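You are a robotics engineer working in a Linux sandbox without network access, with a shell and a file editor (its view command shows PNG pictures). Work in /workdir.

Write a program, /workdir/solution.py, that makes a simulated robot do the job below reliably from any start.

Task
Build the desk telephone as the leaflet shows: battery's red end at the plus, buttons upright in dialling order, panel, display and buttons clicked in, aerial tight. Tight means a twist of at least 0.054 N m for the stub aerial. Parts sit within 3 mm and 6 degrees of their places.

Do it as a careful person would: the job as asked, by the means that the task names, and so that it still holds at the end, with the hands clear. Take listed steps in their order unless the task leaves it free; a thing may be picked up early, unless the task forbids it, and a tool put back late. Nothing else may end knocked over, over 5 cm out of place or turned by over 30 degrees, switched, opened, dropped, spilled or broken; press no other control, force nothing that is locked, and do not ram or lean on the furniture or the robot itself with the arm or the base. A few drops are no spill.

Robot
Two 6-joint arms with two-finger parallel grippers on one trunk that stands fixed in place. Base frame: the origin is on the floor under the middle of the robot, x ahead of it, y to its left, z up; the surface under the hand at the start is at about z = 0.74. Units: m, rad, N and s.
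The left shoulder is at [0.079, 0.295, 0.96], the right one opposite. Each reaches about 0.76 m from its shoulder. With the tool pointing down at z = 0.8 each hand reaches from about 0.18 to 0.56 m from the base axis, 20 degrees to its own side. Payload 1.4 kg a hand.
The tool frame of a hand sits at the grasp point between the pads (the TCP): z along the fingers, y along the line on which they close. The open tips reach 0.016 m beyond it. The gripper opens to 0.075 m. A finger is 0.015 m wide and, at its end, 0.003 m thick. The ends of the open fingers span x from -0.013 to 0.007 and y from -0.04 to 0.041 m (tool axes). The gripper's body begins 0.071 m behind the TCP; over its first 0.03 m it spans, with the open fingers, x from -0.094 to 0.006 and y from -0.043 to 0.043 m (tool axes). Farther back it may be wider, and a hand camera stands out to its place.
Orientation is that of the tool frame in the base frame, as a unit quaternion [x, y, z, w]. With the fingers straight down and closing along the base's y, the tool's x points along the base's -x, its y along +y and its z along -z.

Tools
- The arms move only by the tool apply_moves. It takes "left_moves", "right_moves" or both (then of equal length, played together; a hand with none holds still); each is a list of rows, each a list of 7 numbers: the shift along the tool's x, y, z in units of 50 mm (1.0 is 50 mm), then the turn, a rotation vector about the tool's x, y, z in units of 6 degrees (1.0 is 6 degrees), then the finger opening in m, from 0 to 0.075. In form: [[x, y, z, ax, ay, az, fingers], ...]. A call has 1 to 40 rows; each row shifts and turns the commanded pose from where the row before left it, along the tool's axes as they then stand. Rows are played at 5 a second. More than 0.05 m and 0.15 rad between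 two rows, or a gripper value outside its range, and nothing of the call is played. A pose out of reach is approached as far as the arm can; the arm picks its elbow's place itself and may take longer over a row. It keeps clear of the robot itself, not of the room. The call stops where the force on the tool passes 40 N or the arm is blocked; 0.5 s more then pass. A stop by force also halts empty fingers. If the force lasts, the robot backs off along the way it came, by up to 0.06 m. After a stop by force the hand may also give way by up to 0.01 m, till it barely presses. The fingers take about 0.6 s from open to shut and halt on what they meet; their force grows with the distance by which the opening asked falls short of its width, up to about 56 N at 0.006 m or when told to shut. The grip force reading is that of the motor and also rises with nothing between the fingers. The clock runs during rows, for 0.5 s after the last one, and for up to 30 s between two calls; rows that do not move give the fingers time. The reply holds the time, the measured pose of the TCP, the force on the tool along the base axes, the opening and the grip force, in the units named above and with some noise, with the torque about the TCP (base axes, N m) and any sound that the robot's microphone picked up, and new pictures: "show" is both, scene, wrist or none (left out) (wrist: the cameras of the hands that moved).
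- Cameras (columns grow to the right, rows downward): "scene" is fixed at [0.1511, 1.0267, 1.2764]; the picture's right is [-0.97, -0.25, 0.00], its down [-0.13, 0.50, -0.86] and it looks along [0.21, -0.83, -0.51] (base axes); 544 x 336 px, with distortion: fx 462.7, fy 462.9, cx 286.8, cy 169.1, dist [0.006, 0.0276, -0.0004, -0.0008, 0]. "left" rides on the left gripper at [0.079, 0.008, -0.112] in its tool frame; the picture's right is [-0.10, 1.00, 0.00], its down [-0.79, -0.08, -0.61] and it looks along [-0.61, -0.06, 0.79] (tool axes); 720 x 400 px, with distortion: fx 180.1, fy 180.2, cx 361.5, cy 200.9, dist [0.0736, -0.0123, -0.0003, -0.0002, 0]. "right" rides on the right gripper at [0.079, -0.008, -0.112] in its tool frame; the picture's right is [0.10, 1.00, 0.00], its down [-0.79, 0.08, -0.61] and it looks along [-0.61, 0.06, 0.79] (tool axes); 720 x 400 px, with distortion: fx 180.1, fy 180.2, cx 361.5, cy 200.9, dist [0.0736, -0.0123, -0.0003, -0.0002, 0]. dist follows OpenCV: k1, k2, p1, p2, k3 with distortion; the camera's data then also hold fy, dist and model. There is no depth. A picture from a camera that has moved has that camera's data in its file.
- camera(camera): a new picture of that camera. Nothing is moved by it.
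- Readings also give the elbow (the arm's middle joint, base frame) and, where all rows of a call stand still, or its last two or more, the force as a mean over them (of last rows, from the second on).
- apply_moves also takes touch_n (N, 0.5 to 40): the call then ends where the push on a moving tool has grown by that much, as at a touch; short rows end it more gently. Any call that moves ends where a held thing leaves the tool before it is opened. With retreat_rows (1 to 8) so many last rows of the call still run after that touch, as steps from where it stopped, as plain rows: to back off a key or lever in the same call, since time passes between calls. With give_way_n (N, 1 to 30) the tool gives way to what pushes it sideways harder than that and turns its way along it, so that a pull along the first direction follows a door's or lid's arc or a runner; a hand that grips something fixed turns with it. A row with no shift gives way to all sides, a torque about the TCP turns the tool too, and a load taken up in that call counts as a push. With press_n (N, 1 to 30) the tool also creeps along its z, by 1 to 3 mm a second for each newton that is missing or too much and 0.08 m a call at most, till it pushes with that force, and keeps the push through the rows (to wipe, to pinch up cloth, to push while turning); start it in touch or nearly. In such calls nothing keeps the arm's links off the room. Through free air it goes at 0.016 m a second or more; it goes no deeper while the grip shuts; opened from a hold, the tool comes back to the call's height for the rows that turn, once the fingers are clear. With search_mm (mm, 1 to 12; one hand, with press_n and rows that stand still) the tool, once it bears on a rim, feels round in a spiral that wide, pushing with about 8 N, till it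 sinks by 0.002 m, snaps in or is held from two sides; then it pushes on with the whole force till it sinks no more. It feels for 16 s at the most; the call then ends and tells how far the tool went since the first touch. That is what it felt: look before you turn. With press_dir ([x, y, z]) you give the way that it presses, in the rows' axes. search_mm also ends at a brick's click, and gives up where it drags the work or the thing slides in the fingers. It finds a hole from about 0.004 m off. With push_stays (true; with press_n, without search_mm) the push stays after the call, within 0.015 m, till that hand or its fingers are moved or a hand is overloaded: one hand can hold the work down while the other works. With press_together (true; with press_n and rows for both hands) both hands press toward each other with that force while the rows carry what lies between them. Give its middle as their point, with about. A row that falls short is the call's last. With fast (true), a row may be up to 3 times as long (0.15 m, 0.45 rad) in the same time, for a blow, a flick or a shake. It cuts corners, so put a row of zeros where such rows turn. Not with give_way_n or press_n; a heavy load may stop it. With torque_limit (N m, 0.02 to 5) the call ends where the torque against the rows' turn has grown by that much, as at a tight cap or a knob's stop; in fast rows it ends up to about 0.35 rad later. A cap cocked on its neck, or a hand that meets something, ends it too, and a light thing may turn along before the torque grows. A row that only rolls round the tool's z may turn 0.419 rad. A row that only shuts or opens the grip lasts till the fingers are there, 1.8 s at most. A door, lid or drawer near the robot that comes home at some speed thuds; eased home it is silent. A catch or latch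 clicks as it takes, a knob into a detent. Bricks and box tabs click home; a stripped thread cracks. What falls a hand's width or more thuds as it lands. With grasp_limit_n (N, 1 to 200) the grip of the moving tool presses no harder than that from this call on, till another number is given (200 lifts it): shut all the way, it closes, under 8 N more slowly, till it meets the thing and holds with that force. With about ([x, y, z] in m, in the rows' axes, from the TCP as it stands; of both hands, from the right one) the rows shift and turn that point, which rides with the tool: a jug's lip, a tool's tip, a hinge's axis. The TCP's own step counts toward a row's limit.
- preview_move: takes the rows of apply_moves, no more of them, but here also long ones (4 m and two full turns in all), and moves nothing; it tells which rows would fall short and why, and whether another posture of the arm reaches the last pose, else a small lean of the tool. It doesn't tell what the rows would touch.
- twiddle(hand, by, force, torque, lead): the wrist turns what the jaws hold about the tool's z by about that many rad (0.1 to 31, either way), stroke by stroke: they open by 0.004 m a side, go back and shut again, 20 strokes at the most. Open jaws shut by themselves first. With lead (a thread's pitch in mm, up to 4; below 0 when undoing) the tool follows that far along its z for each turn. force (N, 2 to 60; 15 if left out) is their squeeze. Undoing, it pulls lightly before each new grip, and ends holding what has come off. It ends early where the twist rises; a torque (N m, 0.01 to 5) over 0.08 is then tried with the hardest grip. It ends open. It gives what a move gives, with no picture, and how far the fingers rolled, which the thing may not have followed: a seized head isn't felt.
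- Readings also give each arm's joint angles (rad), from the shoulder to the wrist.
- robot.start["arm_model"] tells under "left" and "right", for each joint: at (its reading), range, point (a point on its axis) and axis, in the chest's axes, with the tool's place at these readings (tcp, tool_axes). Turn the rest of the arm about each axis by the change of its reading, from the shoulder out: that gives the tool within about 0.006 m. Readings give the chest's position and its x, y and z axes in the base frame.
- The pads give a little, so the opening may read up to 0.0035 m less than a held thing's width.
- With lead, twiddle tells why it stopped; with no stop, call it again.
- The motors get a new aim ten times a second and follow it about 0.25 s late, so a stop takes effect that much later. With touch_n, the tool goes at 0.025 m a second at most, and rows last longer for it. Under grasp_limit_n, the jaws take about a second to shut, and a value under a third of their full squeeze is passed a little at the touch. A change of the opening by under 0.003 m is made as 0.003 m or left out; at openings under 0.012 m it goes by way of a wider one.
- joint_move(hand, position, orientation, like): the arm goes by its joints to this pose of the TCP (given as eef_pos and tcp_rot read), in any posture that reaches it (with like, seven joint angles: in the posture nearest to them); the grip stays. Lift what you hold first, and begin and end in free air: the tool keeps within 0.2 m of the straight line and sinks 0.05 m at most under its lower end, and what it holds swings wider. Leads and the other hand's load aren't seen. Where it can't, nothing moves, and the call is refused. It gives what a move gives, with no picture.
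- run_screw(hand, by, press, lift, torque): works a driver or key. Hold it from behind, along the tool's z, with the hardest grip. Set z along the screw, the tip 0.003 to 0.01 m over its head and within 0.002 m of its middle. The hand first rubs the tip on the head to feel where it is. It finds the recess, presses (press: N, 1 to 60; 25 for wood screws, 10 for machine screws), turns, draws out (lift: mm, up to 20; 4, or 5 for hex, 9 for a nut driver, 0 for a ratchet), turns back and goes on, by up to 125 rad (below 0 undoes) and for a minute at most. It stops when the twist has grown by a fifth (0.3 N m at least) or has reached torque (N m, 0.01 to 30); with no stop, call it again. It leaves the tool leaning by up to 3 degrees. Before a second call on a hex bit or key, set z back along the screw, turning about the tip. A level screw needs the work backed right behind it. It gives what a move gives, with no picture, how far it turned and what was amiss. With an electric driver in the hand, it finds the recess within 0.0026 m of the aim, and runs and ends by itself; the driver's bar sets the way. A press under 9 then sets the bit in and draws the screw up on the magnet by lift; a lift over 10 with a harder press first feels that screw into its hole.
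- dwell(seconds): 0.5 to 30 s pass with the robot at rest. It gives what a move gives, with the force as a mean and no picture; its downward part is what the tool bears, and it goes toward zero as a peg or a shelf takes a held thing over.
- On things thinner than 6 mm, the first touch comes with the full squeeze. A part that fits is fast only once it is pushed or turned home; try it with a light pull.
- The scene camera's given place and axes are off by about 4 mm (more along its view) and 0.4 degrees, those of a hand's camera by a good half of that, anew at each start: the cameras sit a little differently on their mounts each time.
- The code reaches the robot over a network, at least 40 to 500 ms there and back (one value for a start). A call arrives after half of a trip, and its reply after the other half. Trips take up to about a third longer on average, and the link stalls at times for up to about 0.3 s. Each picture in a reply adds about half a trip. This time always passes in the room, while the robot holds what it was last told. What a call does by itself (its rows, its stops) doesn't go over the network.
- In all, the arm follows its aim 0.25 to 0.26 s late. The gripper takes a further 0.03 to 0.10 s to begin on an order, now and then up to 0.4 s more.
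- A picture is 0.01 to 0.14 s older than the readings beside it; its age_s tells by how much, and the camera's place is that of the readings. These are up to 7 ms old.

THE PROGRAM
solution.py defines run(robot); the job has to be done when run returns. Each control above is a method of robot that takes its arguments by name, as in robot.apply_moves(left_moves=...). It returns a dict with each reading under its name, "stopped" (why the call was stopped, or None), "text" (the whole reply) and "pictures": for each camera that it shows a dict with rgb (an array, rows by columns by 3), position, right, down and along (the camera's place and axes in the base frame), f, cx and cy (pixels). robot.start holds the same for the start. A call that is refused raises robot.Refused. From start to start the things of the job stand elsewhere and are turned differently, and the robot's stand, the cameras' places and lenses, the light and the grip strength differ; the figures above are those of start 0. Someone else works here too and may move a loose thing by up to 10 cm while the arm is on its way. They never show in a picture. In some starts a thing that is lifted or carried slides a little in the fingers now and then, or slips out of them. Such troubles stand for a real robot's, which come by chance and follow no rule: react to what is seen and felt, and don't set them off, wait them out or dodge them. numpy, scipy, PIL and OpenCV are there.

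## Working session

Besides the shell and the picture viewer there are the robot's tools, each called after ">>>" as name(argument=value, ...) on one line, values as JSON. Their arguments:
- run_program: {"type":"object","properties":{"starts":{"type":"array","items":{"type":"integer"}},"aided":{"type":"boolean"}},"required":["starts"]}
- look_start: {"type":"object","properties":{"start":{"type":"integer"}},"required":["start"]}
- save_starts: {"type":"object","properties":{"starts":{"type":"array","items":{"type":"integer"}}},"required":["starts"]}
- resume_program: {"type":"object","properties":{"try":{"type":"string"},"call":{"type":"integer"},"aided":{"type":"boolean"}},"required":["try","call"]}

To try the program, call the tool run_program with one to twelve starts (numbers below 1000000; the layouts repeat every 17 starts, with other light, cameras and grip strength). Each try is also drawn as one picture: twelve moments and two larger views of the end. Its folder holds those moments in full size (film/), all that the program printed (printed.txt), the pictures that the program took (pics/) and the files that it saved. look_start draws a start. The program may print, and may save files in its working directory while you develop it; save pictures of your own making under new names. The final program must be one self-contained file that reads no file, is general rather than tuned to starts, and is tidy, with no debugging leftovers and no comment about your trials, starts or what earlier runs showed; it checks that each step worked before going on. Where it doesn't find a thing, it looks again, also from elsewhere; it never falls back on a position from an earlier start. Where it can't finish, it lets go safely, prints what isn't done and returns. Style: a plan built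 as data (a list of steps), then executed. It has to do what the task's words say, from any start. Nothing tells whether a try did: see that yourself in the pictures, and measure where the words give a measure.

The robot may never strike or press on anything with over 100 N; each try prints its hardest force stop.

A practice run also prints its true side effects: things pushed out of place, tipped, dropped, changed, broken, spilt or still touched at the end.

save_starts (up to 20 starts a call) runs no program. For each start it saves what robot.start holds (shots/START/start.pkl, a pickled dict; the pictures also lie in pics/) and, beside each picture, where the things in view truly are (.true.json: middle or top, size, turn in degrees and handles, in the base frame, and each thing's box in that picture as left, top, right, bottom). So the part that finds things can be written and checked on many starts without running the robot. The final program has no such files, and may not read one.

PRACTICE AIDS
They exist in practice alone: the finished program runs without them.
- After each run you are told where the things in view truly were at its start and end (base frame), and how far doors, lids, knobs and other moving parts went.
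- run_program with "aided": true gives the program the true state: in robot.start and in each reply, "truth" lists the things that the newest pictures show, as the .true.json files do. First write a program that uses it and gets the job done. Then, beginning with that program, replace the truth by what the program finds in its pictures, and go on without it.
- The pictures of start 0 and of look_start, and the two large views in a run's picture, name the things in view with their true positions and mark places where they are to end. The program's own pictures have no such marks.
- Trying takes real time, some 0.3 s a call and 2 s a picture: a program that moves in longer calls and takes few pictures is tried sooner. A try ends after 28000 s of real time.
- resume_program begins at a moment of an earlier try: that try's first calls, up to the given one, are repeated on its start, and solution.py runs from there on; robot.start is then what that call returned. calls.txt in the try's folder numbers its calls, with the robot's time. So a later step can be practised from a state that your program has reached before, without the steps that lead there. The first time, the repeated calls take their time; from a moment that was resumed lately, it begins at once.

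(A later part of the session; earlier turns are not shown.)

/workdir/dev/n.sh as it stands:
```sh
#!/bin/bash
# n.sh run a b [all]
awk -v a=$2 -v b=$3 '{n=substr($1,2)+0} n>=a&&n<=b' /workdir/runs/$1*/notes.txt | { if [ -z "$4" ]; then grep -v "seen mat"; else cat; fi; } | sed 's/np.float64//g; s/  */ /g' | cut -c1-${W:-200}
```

>>> run_program(starts=[130,131,132,133,134,135])

```text
start 130: the program ran to its end; ended at 1874 s after 893 calls; force stops 0; side effects: none; picture: runs/038_start130/film.png
truly, at the start (base frame, m): telephone base middle [0.415, 0.03, 0.758], turned -90.0 degrees; phone cell pack middle [0.382, 0.407, 0.752], turned -17.0 degrees; round loudspeaker middle [0.275, 0.406, 0.753], turned -179.0 degrees; main circuit board middle [0.548, -0.175, 0.759], turned -90.0 degrees; cordless handset middle [0.509, 0.404, 0.764], turned 8.0 degrees; keypad panel middle [0.373, 0.236, 0.758], turned -93.0 degrees; display unit middle [0.519, -0.308, 0.755], turned -144.0 degrees; number one button middle [0.308, -0.286, 0.754], turned -94.0 degrees; number two button middle [0.432, -0.178, 0.753], turned -5.0 degrees; number three button middle [0.29, -0.184, 0.753], turned 8.0 degrees; number four button middle [0.412, -0.286, 0.754], turned -89.0 degrees; number five button middle [0.36, -0.182, 0.754], turned -97.0 degrees; number six button middle [0.49, -0.157, 0.753], turned -173.0 degrees; call button middle [0.354, -0.105, 0.753], turned -111.0 degrees; number seven button middle [0.396, -0.213, 0.753], turned 159.0 degrees; number eight button middle [0.262, -0.103, 0.753], turned 153.0 degrees
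truly, at the end (base frame, m): telephone base middle [0.387, 0.025, 0.758], turned -119.0 degrees; cordless handset middle [0.418, 0.084, 0.78], turned -119.0 degrees; keypad panel middle [0.373, -0.001, 0.778], turned -119.0 degrees; display unit middle [0.432, -0.017, 0.789], turned -119.0 degrees; number one button middle [0.409, 0.036, 0.781], turned -118.0 degrees; number two button middle [0.394, 0.008, 0.781], turned -119.0 degrees; number three button middle [0.378, -0.02, 0.781], turned -119.0 degrees; number four button middle [0.385, 0.049, 0.781], turned -119.0 degrees; number five button middle [0.37, 0.021, 0.781], turned -119.0 degrees; number six button middle [0.355, -0.007, 0.781], turned -118.0 degrees; call button middle [0.363, -0.048, 0.781], turned -119.0 degrees; number seven button middle [0.362, 0.062, 0.781], turned -118.0 degrees; number eight button middle [0.346, 0.034, 0.781], turned -118.0 degrees; number nine button middle [0.331, 0.006, 0.781], turned -119.0 degrees; star button middle [0.338, 0.075, 0.781], turned -118.0 degrees; number zero button middle [0.322, 0.047, 0.781], turned -119.0 degrees
Looking for the button 5.
Trouble on the way to fit button 8: the button 8 does not click in.
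The telephone is built.
calls 893 cpu 210 MB 829

start 131: the program ran to its end; ended at 277 s after 124 calls; force stops 0; side effects: none; picture: runs/038_start131/film.png
truly, at the start (base frame, m): telephone base middle [0.564, 0.09, 0.758], turned -1.0 degrees; phone cell pack middle [0.42, 0.219, 0.752], turned 78.0 degrees; round loudspeaker middle [0.422, 0.367, 0.753], turned 11.0 degrees; main circuit board middle [0.698, -0.138, 0.759], turned -90.0 degrees; cordless handset middle [0.657, 0.445, 0.764], turned -154.0 degrees; keypad panel middle [0.567, 0.267, 0.758], turned -90.0 degrees; display unit middle [0.527, -0.321, 0.755], turned -96.0 degrees; number one button middle [0.458, -0.248, 0.754], turned -94.0 degrees; number two button middle [0.562, -0.145, 0.754], turned -86.0 degrees; number three button middle [0.453, -0.16, 0.753], turned 13.0 degrees; number four button middle [0.562, -0.249, 0.754], turned -89.0 degrees; number five button middle [0.51, -0.145, 0.754], turned -97.0 degrees; number six button middle [0.614, -0.093, 0.754], turned -82.0 degrees; call button middle [0.512, -0.11, 0.753], turned 135.0 degrees; number seven button middle [0.551, -0.18, 0.753], turned -42.0 degrees; number eight button middle [0.418, -0.039, 0.753], turned 7.0 degrees
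truly, at the end (base frame, m): telephone base middle [0.507, 0.085, 0.758], turned 180.0 degrees; phone cell pack middle [0.505, 0.127, 0.757], turned 180.0 degrees; round loudspeaker middle [0.45, 0.127, 0.758], turned -107.0 degrees; main circuit board middle [0.709, -0.135, 0.759], turned -72.0 degrees; cordless handset middle [0.657, 0.445, 0.764], turned -154.0 degrees; keypad panel middle [0.567, 0.267, 0.758], turned -90.0 degrees; display unit middle [0.527, -0.321, 0.755], turned -96.0 degrees; number one button middle [0.458, -0.248, 0.754], turned -94.0 degrees; number two button middle [0.562, -0.145, 0.754], turned -86.0 degrees; number three button middle [0.453, -0.16, 0.753], turned 13.0 degrees; number four button middle [0.562, -0.249, 0.754], turned -89.0 degrees; number five button middle [0.51, -0.145, 0.754], turned -97.0 degrees; number six button middle [0.614, -0.093, 0.754], turned -82.0 degrees; call button middle [0.512, -0.11, 0.753], turned 135.0 degrees; number seven button middle [0.551, -0.18, 0.753], turned -42.0 degrees; number eight button middle [0.418, -0.039, 0.753], turned 7.0 degrees
Looking for the board.
Trouble on the way to fit the board: no hand can get at the board.
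Trouble on the way to fit the board: no hand can get at the board.
Trouble on the way to fit the board: no hand can get at the board.
Trouble on the way to fit the board: no hand can get at the board.
Trouble on the way to fit the board: no hand can get at the board.
Trouble on the way to fit the board: no hand can get at the board.
Trouble on the way to fit the board: no hand can get at the board.
Trouble on the way to fit the board: no hand can get at the board.
Trouble on the way to fit the board: no hand can get at the board.
Not done: fit the board; fit the panel; fit the display; fit button call; fit button 1; fit button 2; fit button 3; fit button 4; fit button 5; fit button 6; fit button 7; fit button 8; fit button 9; fit button *; fit button 0; fit button #; stand the aerial on its stud; screw the aerial tight; lay the handset in its cradle; take the hands clear
calls 124 cpu 87 MB 424

start 132: the program ran to its end; ended at 2178 s after 978 calls; force stops 0; side effects: none; picture: runs/038_start132/film.png
truly, at the start (base frame, m): telephone base middle [0.381, 0.049, 0.758], turned 90.0 degrees; phone cell pack middle [0.349, 0.463, 0.751], turned -146.0 degrees; round loudspeaker middle [0.261, 0.201, 0.753], turned 6.0 degrees; main circuit board middle [0.548, -0.175, 0.759], turned -90.0 degrees; cordless handset middle [0.477, 0.464, 0.762], turned 135.0 degrees; keypad panel middle [0.415, 0.23, 0.758], turned -90.0 degrees; display unit middle [0.546, -0.364, 0.755], turned -174.0 degrees; number one button middle [0.308, -0.286, 0.754], turned -94.0 degrees; number two button middle [0.412, -0.182, 0.754], turned -86.0 degrees; number three button middle [0.308, -0.182, 0.754], turned -91.0 degrees; number four button middle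 [0.412, -0.286, 0.754], turned -89.0 degrees; number five button middle [0.377, -0.211, 0.753], turned -104.0 degrees; number six button middle [0.463, -0.099, 0.753], turned 167.0 degrees; call button middle [0.341, -0.113, 0.753], turned -74.0 degrees; number seven button middle [0.434, -0.229, 0.753], turned -69.0 degrees; number eight button middle [0.261, -0.09, 0.753], turned -58.0 degrees
truly, at the end (base frame, m): telephone base middle [0.384, 0.056, 0.758], turned 87.0 degrees; cordless handset middle [0.381, -0.01, 0.78], turned 87.0 degrees; keypad panel middle [0.385, 0.085, 0.778], turned 87.0 degrees; display unit middle [0.325, 0.074, 0.789], turned 87.0 degrees; number one button middle [0.369, 0.036, 0.781], turned 88.0 degrees; number two button middle [0.371, 0.068, 0.781], turned 88.0 degrees; number three button middle [0.372, 0.099, 0.781], turned 86.0 degrees; number four button middle [0.396, 0.034, 0.781], turned 88.0 degrees; number five button middle [0.398, 0.066, 0.781], turned 87.0 degrees; number six button middle [0.399, 0.098, 0.781], turned 87.0 degrees; call button middle [0.373, 0.131, 0.781], turned 87.0 degrees; number seven button middle [0.423, 0.033, 0.781], turned 87.0 degrees; number eight button middle [0.425, 0.065, 0.781], turned 87.0 degrees; number nine button middle [0.426, 0.097, 0.781], turned 87.0 degrees; star button middle [0.45, 0.032, 0.781], turned 87.0 degrees; number zero button middle [0.452, 0.064, 0.781], turned 86.0 degrees
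Trouble on the way to lay the handset in its cradle: the left arm was held up: stopped in row 4 (left hand): the held thing left the tool; the commanded pose is now the measured one.
Looking for the handset.
The telephone is built.
calls 978 cpu 225 MB 849

start 133: the program ran to its end; ended at 1683 s after 842 calls; force stops 0; side effects: none; picture: runs/038_start133/film.png
truly, at the start (base frame, m): telephone base middle [0.415, -0.02, 0.758], turned -90.0 degrees; phone cell pack middle [0.262, 0.241, 0.752], turned 52.0 degrees; round loudspeaker middle [0.262, 0.149, 0.753], turned 30.0 degrees; main circuit board middle [0.548, -0.225, 0.759], turned -90.0 degrees; cordless handset middle [0.415, 0.298, 0.764], turned -90.0 degrees; keypad panel middle [0.415, 0.18, 0.758], turned -90.0 degrees; display unit middle [0.4, -0.428, 0.755], turned 118.0 degrees; number one button middle [0.308, -0.336, 0.754], turned -94.0 degrees; number two button middle [0.412, -0.232, 0.754], turned -86.0 degrees; number three button middle [0.308, -0.232, 0.754], turned -91.0 degrees; number four button middle [0.407, -0.352, 0.753], turned 25.0 degrees; number five button middle [0.342, -0.221, 0.753], turned 27.0 degrees; number six button middle [0.458, -0.149, 0.753], turned -53.0 degrees; call button middle [0.341, -0.175, 0.753], turned 89.0 degrees; number seven button middle [0.441, -0.268, 0.753], turned 139.0 degrees; number eight button middle [0.303, -0.142, 0.753], turned -112.0 degrees
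truly, at the end (base frame, m): telephone base middle [0.402, -0.036, 0.758], turned -150.0 degrees; cordless handset middle [0.459, -0.003, 0.78], turned -150.0 degrees; keypad panel middle [0.376, -0.051, 0.778], turned -150.0 degrees; display unit middle [0.419, -0.095, 0.789], turned -150.0 degrees; number one button middle [0.427, -0.038, 0.781], turned -150.0 degrees; number two button middle [0.399, -0.054, 0.781], turned -150.0 degrees; number three button middle [0.371, -0.07, 0.781], turned -149.0 degrees; number four button middle [0.413, -0.014, 0.781], turned -150.0 degrees; number five button middle [0.385, -0.03, 0.781], turned -150.0 degrees; number six button middle [0.358, -0.046, 0.781], turned -150.0 degrees; call button middle [0.344, -0.086, 0.781], turned -150.0 degrees; number seven button middle [0.4, 0.009, 0.781], turned -150.0 degrees; number eight button middle [0.372, -0.007, 0.781], turned -150.0 degrees; number nine button middle [0.344, -0.023, 0.781], turned -150.0 degrees; star button middle [0.386, 0.032, 0.781], turned -150.0 degrees; number zero button middle [0.358, 0.016, 0.781], turned -150.0 degrees
Trouble on the way to fit button 0: the right arm was held up: stopped in row 6 (right hand): the held thing left the tool; the commanded pose is now the measured one.
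Looking for the button 0.
The telephone is built.
calls 842 cpu 200 MB 816

start 134: the program ran to its end; ended at 1945 s after 967 calls; force stops 0; side effects: none; picture: runs/038_start134/film.png
truly, at the start (base frame, m): telephone base middle [0.579, 0.118, 0.758], turned 0.0 degrees; phone cell pack middle [0.376, 0.539, 0.752], turned -13.0 degrees; round loudspeaker middle [0.391, 0.45, 0.753], turned -89.0 degrees; main circuit board middle [0.65, -0.077, 0.759], turned -90.0 degrees; cordless handset middle [0.516, 0.446, 0.764], turned -90.0 degrees; keypad panel middle [0.516, 0.328, 0.758], turned -90.0 degrees; display unit middle [0.619, -0.264, 0.755], turned 52.0 degrees; number one button middle [0.41, -0.189, 0.754], turned -94.0 degrees; number two button middle [0.514, -0.084, 0.754], turned -86.0 degrees; number three button middle [0.41, -0.085, 0.754], turned -91.0 degrees; number four button middle [0.484, -0.201, 0.753], turned -49.0 degrees; number five button middle [0.444, -0.072, 0.753], turned -77.0 degrees; number six button middle [0.566, -0.032, 0.754], turned -82.0 degrees; call button middle [0.462, -0.032, 0.754], turned -87.0 degrees; number seven button middle [0.515, -0.154, 0.753], turned 164.0 degrees; number eight button middle [0.394, 0.051, 0.753], turned -78.0 degrees
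truly, at the end (base frame, m): telephone base middle [0.514, 0.157, 0.758], turned 178.0 degrees; cordless handset middle [0.581, 0.154, 0.78], turned -2.0 degrees; keypad panel middle [0.485, 0.158, 0.778], turned 178.0 degrees; display unit middle [0.497, 0.098, 0.789], turned 178.0 degrees; number one button middle [0.534, 0.143, 0.781], turned 178.0 degrees; number two button middle [0.502, 0.144, 0.781], turned 178.0 degrees; number three button middle [0.47, 0.145, 0.781], turned 178.0 degrees; number four button middle [0.535, 0.17, 0.781], turned 178.0 degrees; number five button middle [0.503, 0.171, 0.781], turned 178.0 degrees; number six button middle [0.471, 0.172, 0.781], turned 178.0 degrees; call button middle [0.438, 0.146, 0.781], turned 178.0 degrees; number seven button middle [0.536, 0.197, 0.781], turned 178.0 degrees; number eight button middle [0.504, 0.198, 0.781], turned 178.0 degrees; number nine button middle [0.472, 0.199, 0.781], turned 179.0 degrees; star button middle [0.537, 0.224, 0.781], turned 178.0 degrees; number zero button middle [0.505, 0.225, 0.781], turned 178.0 degrees
The telephone is built.
calls 967 cpu 199 MB 811

start 135: the program ran to its end; ended at 1952 s after 996 calls; force stops 0; side effects: none; picture: runs/038_start135/film.png
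truly, at the start (base frame, m): telephone base middle [0.577, -0.048, 0.758], turned 94.0 degrees; phone cell pack middle [0.563, 0.42, 0.75], turned -3.0 degrees; round loudspeaker middle [0.395, 0.308, 0.753], turned -19.0 degrees; main circuit board middle [0.648, -0.225, 0.759], turned -90.0 degrees; cordless handset middle [0.515, 0.298, 0.764], turned -90.0 degrees; keypad panel middle [0.515, 0.18, 0.758], turned -90.0 degrees; display unit middle [0.624, -0.439, 0.755], turned 141.0 degrees; number one button middle [0.408, -0.336, 0.754], turned -94.0 degrees; number two button middle [0.549, -0.234, 0.753], turned 129.0 degrees; number three button middle [0.379, -0.243, 0.753], turned -11.0 degrees; number four button middle [0.546, -0.319, 0.753], turned 165.0 degrees; number five button middle [0.46, -0.232, 0.754], turned -97.0 degrees; number six button middle [0.564, -0.194, 0.753], turned -79.0 degrees; call button middle [0.46, -0.18, 0.754], turned -87.0 degrees; number seven button middle [0.488, -0.294, 0.753], turned -86.0 degrees; number eight button middle [0.376, -0.096, 0.753], turned 140.0 degrees
truly, at the end (base frame, m): telephone base middle [0.468, -0.009, 0.758], turned 165.0 degrees; cordless handset middle [0.533, -0.025, 0.78], turned 165.0 degrees; keypad panel middle [0.44, -0.001, 0.778], turned 165.0 degrees; display unit middle [0.439, -0.063, 0.789], turned 165.0 degrees; number one button middle [0.485, -0.028, 0.781], turned 165.0 degrees; number two button middle [0.454, -0.019, 0.781], turned 166.0 degrees; number three button middle [0.423, -0.011, 0.781], turned 165.0 degrees; number four button middle [0.492, -0.002, 0.781], turned 165.0 degrees; number five button middle [0.461, 0.007, 0.781], turned 165.0 degrees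; number six button middle [0.43, 0.015, 0.781], turned 166.0 degrees; call button middle [0.392, -0.003, 0.781], turned 165.0 degrees; number seven button middle [0.499, 0.025, 0.781], turned 165.0 degrees; number eight button middle [0.468, 0.033, 0.781], turned 165.0 degrees; number nine button middle [0.437, 0.041, 0.781], turned 166.0 degrees; star button middle [0.506, 0.051, 0.781], turned 165.0 degrees; number zero button middle [0.475, 0.059, 0.781], turned 166.0 degrees
Trouble on the way to fit the battery: the fingers missed the battery.
Looking for the battery.
Trouble on the way to fit button 4: the button 4 sits badly in the fingers.
The telephone is built.
calls 996 cpu 211 MB 774
```

```bash
cd /workdir; cat src/a_geo.py src/b_shape.py src/c_chain.py src/d_view.py
```

```text
import collections
import copy
import functools
import itertools
import re

import cv2
import numpy as np
from scipy import fft
from scipy.linalg import block_diag
from scipy.ndimage import minimum
from scipy.optimize import linear_sum_assignment
from scipy.spatial import ConvexHull
from scipy.spatial.transform import Rotation

MM = 0.001
DEG = np.pi / 180
UP = np.array([0.0, 0.0, 1.0])


# ---------------------------------------------------------------- poses (4 x 4 matrices)

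def unit(v):
    return v / (np.linalg.norm(v, axis=-1, keepdims=True) + 1e-12)


def rotation(vector):
    return cv2.Rodrigues(np.asarray(vector, float))[0]


def rotvec(matrix):
    return Rotation.from_matrix(matrix[:3, :3]).as_rotvec()


def pose(position=(0, 0, 0), turn=None):
    T = np.eye(4)
    T[:3, 3] = position
    if turn is not None:
        T[:3, :3] = turn
    return T


def shift(x=0.0, y=0.0, z=0.0):
    return pose((x, y, z))


def spin(axis, degrees):
    return pose(turn=rotation(np.eye(3)["xyz".index(axis)] * degrees * DEG))


def flat_pose(x, y, z, yaw):
    return shift(x, y, z) @ spin("z", yaw)


def inverse(T):
    return pose(-T[:3, :3].T @ T[:3, 3], T[:3, :3].T)


def apply(T, points):
    return np.asarray(points, float) @ T[:3, :3].T + T[:3, 3]


def nudge(T, d):
    """T shifted by d[:3] and turned by d[3:] about its own origin, both in the outer axes."""
    return pose(T[:3, 3] + d[:3], rotation(d[3:]) @ T[:3, :3])


def gap(A, B):
    """The nudge that takes B to A."""
    return np.r_[A[:3, 3] - B[:3, 3], rotvec(A[:3, :3] @ B[:3, :3].T)]


def apart(A, B, mm, degrees):
    """Whether two poses differ by more than so much."""
    change = gap(A, B)
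    return np.linalg.norm(change[:3]) > mm * MM or np.linalg.norm(change[3:]) > degrees * DEG


def yaw_of(T):
    return np.degrees(np.arctan2(T[1, 0], T[0, 0]))


def wrap(degrees, period=360.0):
    return (degrees + period / 2) % period - period / 2


def angle_between(a, b):
    return np.degrees(np.arccos(np.clip(np.dot(unit(a), unit(b)), -1, 1)))


# ---------------------------------------------------------------- shapes (built in mm, kept in m)

SHARP, HOLLOW, ROUND, LINE = 0, 1, 2, 3


class Shape:
    """A thing as the edges that a camera sees on it and the convex solids that hide what is behind."""

    def __init__(self, spacing=3.0):
        self.spacing = spacing
        self.rows = []
        self.solids = []
        self.corners = []

    def edge(self, a, b, normal_a, normal_b, kind=SHARP, weight=1.0):
        a, b = np.array(a, float), np.array(b, float)
        length = np.linalg.norm(b - a)
        count = max(1, int(round(length / self.spacing)))
        margin = min(1.0, 0.25 * length) / length
        for f in margin + (1 - 2 * margin) * (np.arange(count) + 0.5) / count:
            self.rows.append(np.r_[(a + f * (b - a)) * MM, unit(b - a), unit(np.array(normal_a, float)),
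                                   unit(np.array(normal_b, float)), kind, weight])

    def solid(self, points, edges=True, smooth=0.0, foot=1.0, weight=1.0):
        """A convex solid. Creases under `smooth` degrees show only in outline; `foot` weighs the lowest edges."""
        points = np.array(points, float)
        hull = ConvexHull(points)
        planes = np.unique(np.round(hull.equations, 5), axis=0)
        self.solids.append(planes * [1, 1, 1, MM])
        self.corners.append(points[hull.vertices] * MM)
        if not edges:
            return
        lowest = points[:, 2].min() + 1e-6
        for i, (face, neighbours) in enumerate(zip(hull.simplices, hull.neighbors)):
            for k, j in enumerate(neighbours):
                crease = angle_between(hull.equations[i, :3], hull.equations[j, :3])
                a, b = points[np.delete(face, k)]
                share = weight * (foot if max(a[2], b[2]) < lowest else 1.0)
                if j > i and crease > 0.5 and share > 0:
                    self.edge(a, b, hull.equations[i, :3], hull.equations[j, :3],
                              ROUND if crease < smooth else SHARP, share)

    def box(self, x0, x1, y0, y1, z0, z1, **style):
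        self.solid(list(itertools.product((x0, x1), (y0, y1), (z0, z1))), **style)

    def lathe(self, x, y, profile, sides=16, **style):
        self.solid([(*p, z) for r, z in profile for p in circle(x, y, r, sides)], smooth=400 / sides, **style)

    def rounded(self, x0, x1, y0, y1, z0, z1, r, **style):
        turns = np.radians([0, 30, 60, 90])
        ball = [(np.cos(a) * np.cos(b), np.sin(a) * np.cos(b), np.sin(b)) for a in turns for b in turns]
        points = [(x + sx * r * u, y + sy * r * v, z + sz * r * w) for u, v, w in ball
                  for x, sx in ((x0 + r, -1), (x1 - r, 1)) for y, sy in ((y0 + r, -1), (y1 - r, 1))
                  for z, sz in ((z0 + r, -1), (z1 - r, 1))]
        self.solid(np.unique(np.round(points, 6), axis=0), smooth=60, **style)

    def loop(self, outline, z, before, after, kind=SHARP, weight=1.0):
        """Edges round an outline; the two faces' normals are given as (outward, upward)."""
        for a, b in zip(outline, np.roll(outline, -1, axis=0)):
            out = unit(np.array([b[1] - a[1], a[0] - b[0], 0.0]))
            self.edge((*a, z), (*b, z), before[0] * out + before[1] * UP, after[0] * out + after[1] * UP,
                      kind, weight)

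    def mark(self, outline, z, weight=1.0):
        self.loop(outline, z, (0, 1), (0, 1), weight=weight)

    def pocket(self, x, y, width, length, top, chamfer, weight=1.0):
        self.loop(rectangle(x, y, width + 2 * chamfer, length + 2 * chamfer), top, (0, 1), (-1, 1), weight=weight)
        self.loop(rectangle(x, y, width, length), top - chamfer, (-1, 1), (-1, 1), weight=weight)

    def ring(self, x, y, width, length, wall, z0, z1):
        """Four walls round a hollow of that width and length; they hide things but bring no edges."""
        for side in (-1, 1):
            self.box(x + side * width / 2, x + side * (width / 2 + wall), y - length / 2 - wall,
                     y + length / 2 + wall, z0, z1, edges=False)
            self.box(x - width / 2, x + width / 2, y + side * length / 2, y + side * (length / 2 + wall), z0, z1,
                     edges=False)

    def joined(self, other, T):
        """This shape with another one fixed to it at T."""
        both, turn = Shape(self.spacing), T[:3, :3].T
        rows = np.array(other.rows)
        both.rows = self.rows + list(np.c_[apply(T, rows[:, :3]), rows[:, 3:12] @ block_diag(turn, turn, turn),
                                           rows[:, 12], rows[:, 13] * other.spacing / self.spacing])
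        both.solids = self.solids + [planes @ inverse(T) for planes in other.solids]
        both.corners = self.corners + [apply(T, corners) for corners in other.corners]
        return both.done()

    def done(self):
        rows = np.array(self.rows).reshape(-1, 14)
        self.points, self.tangents, self.normal_a, self.normal_b = (rows[:, i:i + 3] for i in (0, 3, 6, 9))
        self.kind, self.weight = rows[:, 12], rows[:, 13]
        self.hull = np.vstack(self.corners)
        self.low, self.high = self.hull.min(0), self.hull.max(0)
        self.middle, self.radius = (self.low + self.high) / 2, np.linalg.norm(self.high - self.low) / 2
        return self

    def facing(self, eye):
        """Which edge points face an eye that is given in the shape's own frame."""
        sight = unit(eye - self.points)
        a, b = (sight * self.normal_a).sum(1), (sight * self.normal_b).sum(1)
        return np.select([self.kind == SHARP, self.kind == ROUND],
                         [np.maximum(a, b) > 0.03, a * b < 0], np.minimum(a, b) > 0.03)

    def hides(self, eye, points, grow=-0.15 * MM):
        """Which of the points lie behind the shape for that eye."""
        hidden = np.zeros(len(points), bool)
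        near = np.linalg.norm(np.cross(unit(points - eye), self.middle - eye), axis=1) < self.radius + grow
        for planes in self.solids if near.any() else ():
            at_eye = (planes[:, :3] @ eye + planes[:, 3] - grow)[:, None]
            at_point = planes[:, :3] @ points[near].T + planes[:, 3:] - grow
            crossing = at_eye / (at_eye - at_point + 1e-15)
            enter = np.where(at_eye > 0, np.where(at_point < 0, crossing, 2.0), 0.0).max(0)
            leave = np.where((at_eye <= 0) & (at_point > 0), crossing, 1.0).min(0)
            hidden[near] |= enter < leave
        return hidden

    def distance(self, points):
        """Roughly how far each point (of an array of any layout) lies outside the shape."""
        return np.min([(points @ planes[:, :3].T + planes[:, 3]).max(-1) for planes in self.solids], axis=0)


def rectangle(x, y, width, length):
    return np.array([(-1, -1), (1, -1), (1, 1), (-1, 1)]) * [width / 2, length / 2] + [x, y]


def circle(x, y, radius, sides=16):
    turns = (np.arange(sides) + 0.5) * 2 * np.pi / sides
    return np.c_[x + radius * np.cos(turns), y + radius * np.sin(turns)]


# ---------------------------------------------------------------- the arm's kinematics

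JOINTS = [0, 1, 3, 4, 5, 6]


def turns_about(axis, point, angles):
    """The poses that turn by each of the angles about a line."""
    K = np.cross(np.eye(3), axis)
    angles = np.asarray(angles)[..., None, None]
    T = np.zeros(angles.shape[:-2] + (4, 4))
    T[..., :3, :3] = np.eye(3) + np.sin(angles) * K + (1 - np.cos(angles)) * (K @ K)
    T[..., :3, 3] = point - T[..., :3, :3] @ point
    T[..., 3, 3] = 1
    return T


class Chain:
    """A swivel, three parallel hinges and a wrist of two joints, laid out at the posture `home`."""

    home = np.array([0, 0, 0, 0, np.pi / 2, 0])

    def __init__(self, model, chest):
        self.low, self.high = self.range = np.array(model["range"])[JOINTS].T
        points = apply(chest, np.array(model["point"])[JOINTS])
        axes = unit(np.array(model["axis"])[JOINTS] @ chest[:3, :3].T)
        tool = chest @ pose(model["tcp"], Rotation.from_matrix(np.array(model["tool_axes"]).T).as_matrix())
        for j, change in enumerate(self.home - np.array(model["at"])[JOINTS]):
            T = turns_about(axes[j], points[j], change)
            points[j:], axes[j:], tool = apply(T, points[j:]), axes[j:] @ T[:3, :3].T, T @ tool
        self.points, self.axes, self.tool = points, axes, tool
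        self.wrist = points[5] + axes[5] * (axes[5] @ (points[4] - points[5]))

    def narrow(self, offsets):
        """Takes in that the joints truly stand so far (rad) beyond their readings, and so meet their stops earlier."""
        self.low, self.high = self.range - [np.minimum(offsets, 0), np.maximum(offsets, 0)]

    def links(self, q):
        """How each link has moved from home, for one posture or many."""
        frames = [np.eye(4)]
        for j in range(6):
            frames.append(frames[-1] @ turns_about(self.axes[j], self.points[j], q[..., j] - self.home[j]))
        return frames

    def forward(self, q):
        return self.links(q)[-1] @ self.tool

    def solve(self, T):
        """Joint angles for tool poses, and how far (rad) they are from the nearest limit: below 0 out of reach."""
        def planar(v):
            return v[..., 0] + 1j * v[..., 2]

        moved = T @ inverse(self.tool)
        wrist = moved[..., :3, :3] @ self.wrist + moved[..., :3, 3] - self.points[0]
        azimuth = np.arctan2(wrist[..., 1], wrist[..., 0])
        turn = turns_about(UP, np.zeros(3), -azimuth)[..., :3, :3] @ moved[..., :3, :3]
        pointing = turn @ self.axes[5]
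        side = np.cross(self.axes[4], self.axes[5])
        lean = np.angle(planar(self.axes[5]) / planar(pointing))
        shoulder, elbow, hinge = planar(self.points[1:4])
        upper, fore = elbow - shoulder, hinge - elbow
        span = (np.hypot(wrist[..., 0], wrist[..., 1]) + 1j * wrist[..., 2] + planar(self.points[0]) - shoulder
                - (planar(self.wrist) - hinge) * np.exp(-1j * lean))
        cosine = (abs(span) ** 2 - abs(upper) ** 2 - abs(fore) ** 2) / (2 * abs(upper) * abs(fore))
        bend = np.arccos(np.clip(cosine, -1, 1))
        q3 = np.angle(fore / upper) + bend
        q2 = np.angle((upper + fore * np.exp(-1j * q3)) / span)
        across = np.einsum("...ji,...j->...i", turn, turns_about(self.axes[1], np.zeros(3), lean)[..., :3, :3]
                           @ self.axes[4])
        q = np.stack([azimuth * self.axes[0, 2], q2, q3, wrap(lean - q2 - q3, 2 * np.pi),
                      np.pi / 2 + np.arcsin(np.clip(pointing[..., 1] * side[1], -1, 1)),
                      np.arctan2(across @ side, across @ self.axes[4])], axis=-1)
        room = np.minimum(q - self.low, self.high - q).min(-1)
        return q, np.minimum(room, np.where(cosine < 1, 0.5 * bend - 0.15, -0.15 - (cosine - 1)))


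# ---------------------------------------------------------------- pictures and fitting shapes to them

Profiles = collections.namedtuple("Profiles", "points share rate place strength contrast")
PALE, DARK, GREEN, RED, BRIGHT, OTHER = range(6)


def ramp(values, low, high):
    return np.clip((values - low) / (high - low), 0, 1)


def spread(along, about):
    """A pose's covariance from its deviations in mm and degrees (one figure or three each)."""
    return np.diag(np.r_[np.ones(3) * along * MM, np.ones(3) * about * DEG] ** 2)


def lever(origin, point):
    """Turns a nudge about `origin` into the same motion as a nudge about `point`."""
    A = np.eye(6)
    A[:3, 3:] = -np.cross(np.eye(3), point[:3, 3] - origin[:3, 3])
    return A


class Body:
    """A shape at a believed pose. Without a `doubt` (covariance) a fit leaves it where it is."""

    def __init__(self, shape, T, doubt=None):
        self.shape, self.T, self.doubt = shape, T, doubt

    @property
    def middle(self):
        return apply(self.T, self.shape.middle)


class View:
    """A picture with its lens and its camera's believed pose."""

    def __init__(self, picture):
        self.rgb = picture["rgb"]
        self.focal = np.array([picture["f"], picture.get("fy", picture["f"])])
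        self.centre = np.array([picture["cx"], picture["cy"]])
        self.lens = np.array(picture.get("dist", np.zeros(5)), float)
        axes = Rotation.from_matrix(np.array([picture["right"], picture["down"], picture["along"]]).T)
        self.T = pose(picture["position"], axes.as_matrix())
        self.doubt = self.mat_tone = None
        self.blocked = np.zeros(self.rgb.shape[:2], np.uint8)
        self.blockers = []

    def smooth(self):
        return cv2.GaussianBlur(self.rgb.astype(np.float32), (0, 0), 0.6)

    def blue(self):
        red, green, blue = cv2.split(cv2.GaussianBlur(self.smooth, (0, 0), 1.0))
        return cv2.morphologyEx(np.minimum(blue - red, 3 * (blue - green)) / (blue + red + 20), cv2.MORPH_CLOSE,
                                np.ones((5, 5)))

    def tones(self):
        return np.log(self.smooth + 8)

    def tints(self, tones):
        """How far tones are pale, dark, green, red, pale or green, and anything but the mat's blue (on the last axis)."""
        red, green, blue = np.moveaxis(tones - self.mat_tone, -1, 0)
        greenness, light = green - (red + blue) / 2, (red + green + blue) / 3
        is_green, is_red = ramp(greenness, 0.1, 0.2), ramp(-greenness, 0.2, 0.35)
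        other = np.maximum(ramp(red - blue, 0.12, 0.35), is_green)
        plain = other * (1 - is_green) * (1 - is_red)
        pale, dark = plain * ramp(light, -0.1, 0.2), plain * ramp(-light, -0.15, 0.1)
        return np.stack([pale, dark, is_green, is_red, pale + is_green, other], -1)

    def from_hand(self, mount):
        """The same picture in the tool's frame, with nothing counted as hidden."""
        view = copy.copy(self)
        view.T, view.doubt, view.blocked, view.blockers = mount, None, np.zeros_like(self.blocked), []
        return view

    def project(self, points):
        local = (points - self.T[:3, 3]) @ self.T[:3, :3]
        depth = np.maximum(local[..., 2], 1e-3)
        x, y = local[..., 0] / depth, local[..., 1] / depth
        k1, k2, p1, p2, k3 = self.lens
        r2 = np.minimum(x * x + y * y, 6.0)
        scale = 1 + r2 * (k1 + r2 * (k2 + r2 * k3))
        u = x * scale + 2 * p1 * np.clip(x * y, -6, 6) + p2 * (r2 + 2 * np.minimum(x * x, 6))
        v = y * scale + 2 * p2 * np.clip(x * y, -6, 6) + p1 * (r2 + 2 * np.minimum(y * y, 6))
        return np.stack([u, v], -1) * self.focal + self.centre

    def rays(self, pixels):
        K = np.array([[self.focal[0], 0, self.centre[0]], [0, self.focal[1], self.centre[1]], [0, 0, 1]])
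        flat = cv2.undistortPointsIter(np.array(pixels, float).reshape(-1, 1, 2), K, self.lens, None, None,
                                       (cv2.TERM_CRITERIA_COUNT, 20, 0))[:, 0]
        return unit(np.c_[flat, np.ones(len(flat))]) @ self.T[:3, :3].T

    def shows(self, points):
        """Which points lie in the picture and are not behind the gripper."""
        u, v = np.moveaxis(self.project(points), -1, 0)
        rows, columns = self.blocked.shape
        inside = (u > 4) & (v > 4) & (u < columns - 5) & (v < rows - 5)
        return inside & (self.blocked[(v * inside).astype(int), (u * inside).astype(int)] == 0)

    def hidden(self, points, but=()):
        hidden = np.zeros(len(points), bool)
        for body in self.blockers:
            if not any(body is other for other in but):
                back = inverse(body.T)
                hidden |= body.shape.hides(apply(back, self.T[:3, 3]), apply(back, points), 0.3 * MM)
        return hidden

    def sample(self, points, image=None):
        pixels = self.project(points).astype(np.float32)
        return cv2.remap(self.smooth if image is None else image, pixels, None, cv2.INTER_CUBIC,
                         borderMode=cv2.BORDER_REPLICATE)

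    def seen(self, body, but=()):
        """The indices of a body's edge points that should show."""
        shape = body.shape
        eye = apply(inverse(body.T), self.T[:3, 3])
        index = np.flatnonzero(shape.facing(eye))
        index = index[self.shows(apply(body.T, shape.points[index]))]
        index = index[~shape.hides(eye, shape.points[index])]
        return index[~self.hidden(apply(body.T, shape.points[index]), (body, *but))]

    def profiles(self, body, index, reach, image=None):
        """Looks across a body's edges, `reach` pixels to either side, in half pixels."""
        points = apply(body.T, body.shape.points[index])
        pixels = self.project(points)
        rates = np.stack([self.project(points + 1e-5 * axis) - pixels for axis in np.eye(3)], -1) / 1e-5
        along = np.einsum("nij,nj->ni", rates, body.shape.tangents[index] @ body.T[:3, :3].T)
        density = np.minimum(1.0, np.linalg.norm(along, axis=1) * body.shape.spacing * MM / 2.5)
        along = unit(along)
        across = along[:, ::-1] * [-1, 1]
        offsets = np.arange(-np.ceil(reach) - 2.5, np.ceil(reach) + 2.6, 0.5)
        spots = pixels[:, None] + offsets[:, None] * across[:, None]
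        profile = sum(cv2.remap(self.smooth if image is None else image, (spots + k * along[:, None]).astype(np.float32),
                                None, cv2.INTER_CUBIC, borderMode=cv2.BORDER_REPLICATE) for k in (-1, 0, 1)) / 3
        profile = profile.reshape(len(points), len(offsets), -1)
        step = np.linalg.norm(profile[:, 5:-3] - profile[:, 3:-5], axis=2)
        light = profile.mean(2)
        ridge = 2 * light[:, 4:-4] - light[:, :-8] - light[:, 8:]
        is_line = body.shape.kind[index, None] == LINE
        response = np.where(is_line, ridge, step)
        before, here, after = response[:, :-2], response[:, 1:-1], response[:, 2:]
        contrast = np.where(is_line, light[:, 5:-5] - np.maximum(light[:, 1:-9], light[:, 9:-1]), here)
        contrast = np.maximum(contrast, 0) / (4 + 0.05 * np.abs(light[:, 5:-5]))
        strength = ((here > before) & (here >= after)) * contrast ** 2 / (1 + contrast ** 2)
        place = offsets[5:-5] + np.clip(0.25 * (before - after) / np.minimum(before - 2 * here + after, -1e-6), -.25, .25)
        return Profiles(points, density * body.shape.weight[index], np.einsum("ni,nij->nj", across, rates), place,
                        strength, contrast)

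    def edges(self, body, index, width, image=None):
        """For edge points: the points, the pixels to the likeliest edge across them, its strength, their shares
        and the pixels across per metre."""
        found = self.profiles(body, index, 2 * width, image)
        best = np.arange(len(index)), (found.strength * (1 + 0.15 * np.log1p(found.contrast))
                                       * np.exp(-0.5 * (found.place / width) ** 2)).argmax(1)
        return found.points, found.place[best], found.strength[best], found.share, found.rate


def agreement(views, body, changes, reach):
    """How much of a body's edges lies on the pictures' edges after each of many nudges about its middle, of up to
    `reach` mm, and how much edge there was to see."""
    scores, amount = np.zeros(len(changes)), 1e-6
    for view in views:
        index = view.seen(body)
        if len(index):
            found = view.profiles(body, index, 2 * reach + 2)
            soft = np.pad(found.strength, ((0, 0), (3, 3)))
            soft = np.max([np.roll(soft, k, axis=1) * np.exp(-0.2 * k * k) for k in range(-2, 3)], axis=0)
            rates, amount = np.c_[found.rate, np.cross(found.points - body.middle, found.rate)], amount + found.share.sum()
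            for some in np.array_split(np.arange(len(changes)), len(changes) // 500 + 1):
                columns = np.clip(np.rint(2 * rates @ changes[some].T) + soft.shape[1] // 2, 0, soft.shape[1] - 1)
                scores[some] += found.share @ np.take_along_axis(soft, columns.astype(int), 1)
    return scores, amount


def snap(views, body, reach):
    """The level nudge, up to `reach` mm, that lays most of a body's edges on the pictures' edges.

    Also returns by how much that raises their share, and how much edge there was to see.
    """
    steps = np.arange(-reach, reach + 1) * MM
    turns = steps[abs(steps) < min(reach - 0.5, 600 / reach ** 2) * MM] / body.shape.radius
    changes = grid(steps, steps, [0], [0], [0], turns)
    scores, amount = agreement(views, body, changes, reach)
    distances = np.hypot(np.linalg.norm(changes[:, :2], axis=1), changes[:, 5] * body.shape.radius)
    best = np.argmax(scores / amount - 0.05 * distances / (reach * MM))
    change = lever(pose(body.middle), body.T) @ changes[best]
    return change, (scores[best] - scores[distances < 1.1 * MM].max()) / amount, amount


def adjust(views, bodies, widths, channel=None, believed=None):
    """Moves the doubtful ones among views and bodies till the bodies' edges lie on the pictures' edges.

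    Each of them gets `sure`, the covariance that is left. Returns, for each body, the share of its
    edges that the pictures bear out and how much edge there was to see.
    """
    free = [item for item in (*views, *bodies) if item.doubt is not None]
    slots = {id(item): slice(6 * k, 6 * k + 6) for k, item in enumerate(free)}
    believed = [(believed or {}).get(item, item.T) for item in free]
    prior = block_diag(*[np.linalg.inv(item.doubt) for item in free]) if free else np.zeros((0, 0))
    information, visible = prior, {}
    for round_, width in enumerate(widths):
        rows, offsets, weights, shares, owners = [np.zeros((0, len(prior)))], [[]], [[]], [[]], [[]]
        for view, (k, body) in itertools.product(views, enumerate(bodies)):
            if round_ % 3 == 0:
                visible[id(view), k] = view.seen(body)
            if len(visible[id(view), k]):
                points, offset, strength, share, rate = view.edges(body, visible[id(view), k], width,
                                                                   channel and channel(view))
                row = np.zeros((len(points), len(prior)))
                for item, sign in ((view, -1), (body, 1)):
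                    if item.doubt is not None:
                        row[:, slots[id(item)]] = sign * np.c_[rate, np.cross(points - item.T[:3, 3], rate)]
                for gathered, new in zip((rows, offsets, weights, shares, owners),
                                         (row, offset, strength * share, share, np.full(len(points), k))):
                    gathered.append(new)
        rows, offsets, weights, shares, owners = map(np.concatenate, (rows, offsets, weights, shares, owners))
        pull = prior @ np.concatenate([[]] + [gap(T, item.T) for T, item in zip(believed, free)])
        step = np.zeros(len(prior))
        for tolerance in (1.0, 0.7, 0.5, 0.5):
            trust = weights / (1 + ((offsets - rows @ step) / (tolerance * width)) ** 2) ** 2 / (0.5 * width) ** 2
            information = prior + rows.T @ (rows * trust[:, None])
            step = np.linalg.solve(information, pull + rows.T @ (trust * offsets))
        for item in free:
            item.T = nudge(item.T, step[slots[id(item)]])
    covariance = np.linalg.inv(information)
    for item in free:
        item.sure = covariance[slots[id(item)], slots[id(item)]]
    borne = weights * np.exp(-0.5 * ((offsets - rows @ step) / 0.6) ** 2)
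    amounts = np.bincount(owners.astype(int), shares, len(bodies))
    return np.bincount(owners.astype(int), borne, len(bodies)) / (amounts + 1e-6), amounts


def overlap(view, mat, doubt):
    """The nudge of the camera, within its doubt, that lays the mat's outline most tightly round the picture's blue."""
    random = np.random.default_rng(0)
    v, u = random.integers(view.blocked.shape, size=(9000, 2)).T
    v, u = v[view.blocked[v, u] == 0], u[view.blocked[v, u] == 0]
    vote = 1.15 * ramp(view.blue[v, u] / np.percentile(view.blue[v, u], 97), 0.4, 0.6) - 0.15
    rays, middle, scatter = view.rays(np.c_[u, v]).T.astype(np.float32), np.zeros(6), doubt
    for _ in range(14):
        changes = middle + random.standard_normal((160, 6)) @ np.linalg.cholesky(scatter).T
        turned = Rotation.from_rotvec(changes[:, 3:]).as_matrix().astype(np.float32) @ rays
        eyes = (view.T[:3, 3] + changes[:, :3] - mat.T[:3, 3]).astype(np.float32)[..., None]
        hits = abs(eyes[:, :2] + turned[:, :2] * eyes[:, 2:] / np.maximum(-turned[:, 2:], 1e-3))
        scores = ((hits[:, 0] < mat.shape.high[0]) & (hits[:, 1] < mat.shape.high[1])) @ vote
        best = changes[np.argsort((changes @ np.linalg.inv(doubt) * changes).sum(1) - scores)[:24]]
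        scatter = 0.2 * scatter + 0.8 * (best - middle).T @ (best - middle) / len(best)
        middle = best.mean(0)
    return middle


def grid(*axes):
    return np.array(list(itertools.product(*axes)), float)
```

```bash
cd /workdir; W=170 dev/n.sh 038_start131 0 130 | tail -70
```

```text
#30 found aerial [ 0.6 -0.34 0.75] False
#30 Finder 0.86/0.68 0.77/0.73 0.76/0.67 0.75/0.51 0.75/0.49 0.75/0.75 0.74/0.65 0.72/0.70 0.72/0.38 0.69/0.55 0.65/0.55 0.62/0.62 0.59/0.62 0.29/0.25 0.27/0.21 0.27/0.24
#30 found button 1 [ 0.51 -0.14 0.75] False
#30 found button 2 [ 0.51 -0.18 0.75] False
#30 found button 3 [ 0.45 -0.16 0.75] False
#30 found button call [ 0.52 -0.22 0.75] False
#30 found button 4 [ 0.45 -0.19 0.75] False
#30 found button 5 [ 0.45 -0.25 0.75] False
#30 found button 6 [ 0.51 -0.11 0.75] False
#30 found button 7 [ 0.56 -0.25 0.75] False
#30 found button 8 [ 0.55 -0.18 0.75] False
#30 found button 9 [ 0.41 -0.04 0.75] False
#30 found button * [ 0.57 -0.1 0.75] False
#30 found button 0 [ 0.56 -0.14 0.76] False
#30 found button # [ 0.61 -0.09 0.75] False
#30 STEP set the base in place
#30 bench 485 now inf best [2.26 2.27 3.08]
#33 take base left lean 10 sup 0.75 [0.3 0.2 0.1 0.2 0.2 0.2]
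#39 grip [ 0.1 0.3 -0.4 -0.1 0.1 -0.1] w 60.7 sup 0.77 [ 0.1 0.2 -0.3 -0.2 -0.1 -0.1] sz 0.52
#42 held 0.78 -> 0.78 [-0. 0. 0. -0. 0. -0.] 0.00
#44 put z -0.0 -1.47 tilt 0
#48 lies 0.76 [ 0. -0. 0. -0. -0. -0.]
#48 STEP fit the speaker
#48 hop speaker 0.00 None [0 0]
#50 take speaker left lean 1 sup 0.69 [-0.2 -0.1 0.1 0.1 -0.9 -0.3]
#54 grip [-0. 0.8 1.6 0.1 -0.4 0. ] w 19.8 sup 0.58 [ 0.4 -0. -0. -0. 0. 0. ] sz 0.56
#57 held 0.70 -> 0.70 [-0.1 -0. 0.2 0.2 -0.1 0. ] 0.00
#57 sight off [ 0.5 4.3 22.2 0.2 -0.5 0.7] push 1.03
#59 held 0.70 -> 0.71 [-0.3 0. 0.1 0.1 -0.5 0. ] 0.00
#59 sight off [-0.6 1.5 7.3 0.3 0.2 -0.1] push 0.38
#61 settled in 2 [ 0. 0.2 0.8 0.2 0. -0.2]
#62 kin [-0.2 0.5 -0. 0.6 0.3 -0.2] 
#63 press 1.5 [0.55, -0.39, 6.56] [443.8 128.1 775. ] 
#64 press 3.0 [-0.62, -0.3, 9.21] [443.7 128.4 774.5] 
#65 held 0.43 -> 0.58 [-0.7 0.3 -0.2 -0.1 -2.8 0. ] 0.11
#65 sight off [ 0.3 0.2 0.5 0.6 0. -0.4] push 9.7
#70 done speaker 0.73 [ 1.4 1.3 3.5 -0.1 0.4 0.1] 4.0 []
#72 done speaker 0.63 [ 0.4 -1.3 0. -2.6 -0.5 -1.2] 1.3 []
#72 STEP fit the battery
#74 check handset 0.90 [-0.51 0.41 -0.05]
#74 hop battery 0.09 None [0 0]
#76 take battery left lean 9 sup 0.75 [ 0. -0.2 -0.2 2.1 -0.5 0.1]
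#82 grip [-0.2 -0.5 -0.2 -0. -0.2 0.2] w 31.0 sup 0.81 [ 0.2 -0. 0.5 -0. 0.3 -0.1] sz 0.49
#85 held 0.80 -> 0.84 [ 0.1 0.2 0.1 -0.1 0.6 0. ] 0.01
#85 sight off [-1.7 0.9 22.3 -0.2 0.6 -0.7] push 0.33
#87 held 0.67 -> 0.70 [ 0.1 -0.2 -0. -0.1 0.2 0.1] 0.01
#87 sight off [ 0. 1.7 8.2 0.1 0.1 -0. ] push -0.08
#91 settled in 4 [-0.1 0.1 0.6 0. -0.1 0.2]
#92 kin [-0. -0.3 0.2 0.1 -0.2 0.1] 
#93 press 2.1 [-0.73, 0.8, 4.57] [499.1 129.3 772.3] 
#94 press 3.6 [-4.89, 2.06, 6.78] [499.3 129.8 771.9] 
#95 press 5.1 [0.86, -0.38, 8.17] [499. 129.6 771.5] 
#96 held 0.58 -> 0.65 [ 0.2 -0.4 -0.2 -0. 0.6 -0.2] 0.04
#96 sight off [ 0.5 -0.4 -0. 0.2 -0.3 0.1] push 8.3
#101 done battery 0.80 [ 0.4 -0.9 -1. 1.6 2.5 1.6] 2.0 []
#101 STEP fit the board
#104 take board right lean 40 sup 0.76 [ 0.3 -1.1 0.1 -0.1 -0.4 -0.2]
#108 turn 15 2.834544645733331 0.0327 0.034
#120 Finder 0.49/0.48
#120 found board [ 0.7 -0.13 0.76] False
#120 TROUBLE fit the board no hand can get at the board
#122 TROUBLE fit the board no hand can get at the board
#122 TROUBLE fit the board no hand can get at the board
#122 TROUBLE fit the board no hand can get at the board
#122 TROUBLE fit the board no hand can get at the board
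#122 TROUBLE fit the board no hand can get at the board
#122 TROUBLE fit the board no hand can get at the board
#122 TROUBLE fit the board no hand can get at the board
#122 TROUBLE fit the board no hand can get at the board
#122 STEP take the hands clear
```

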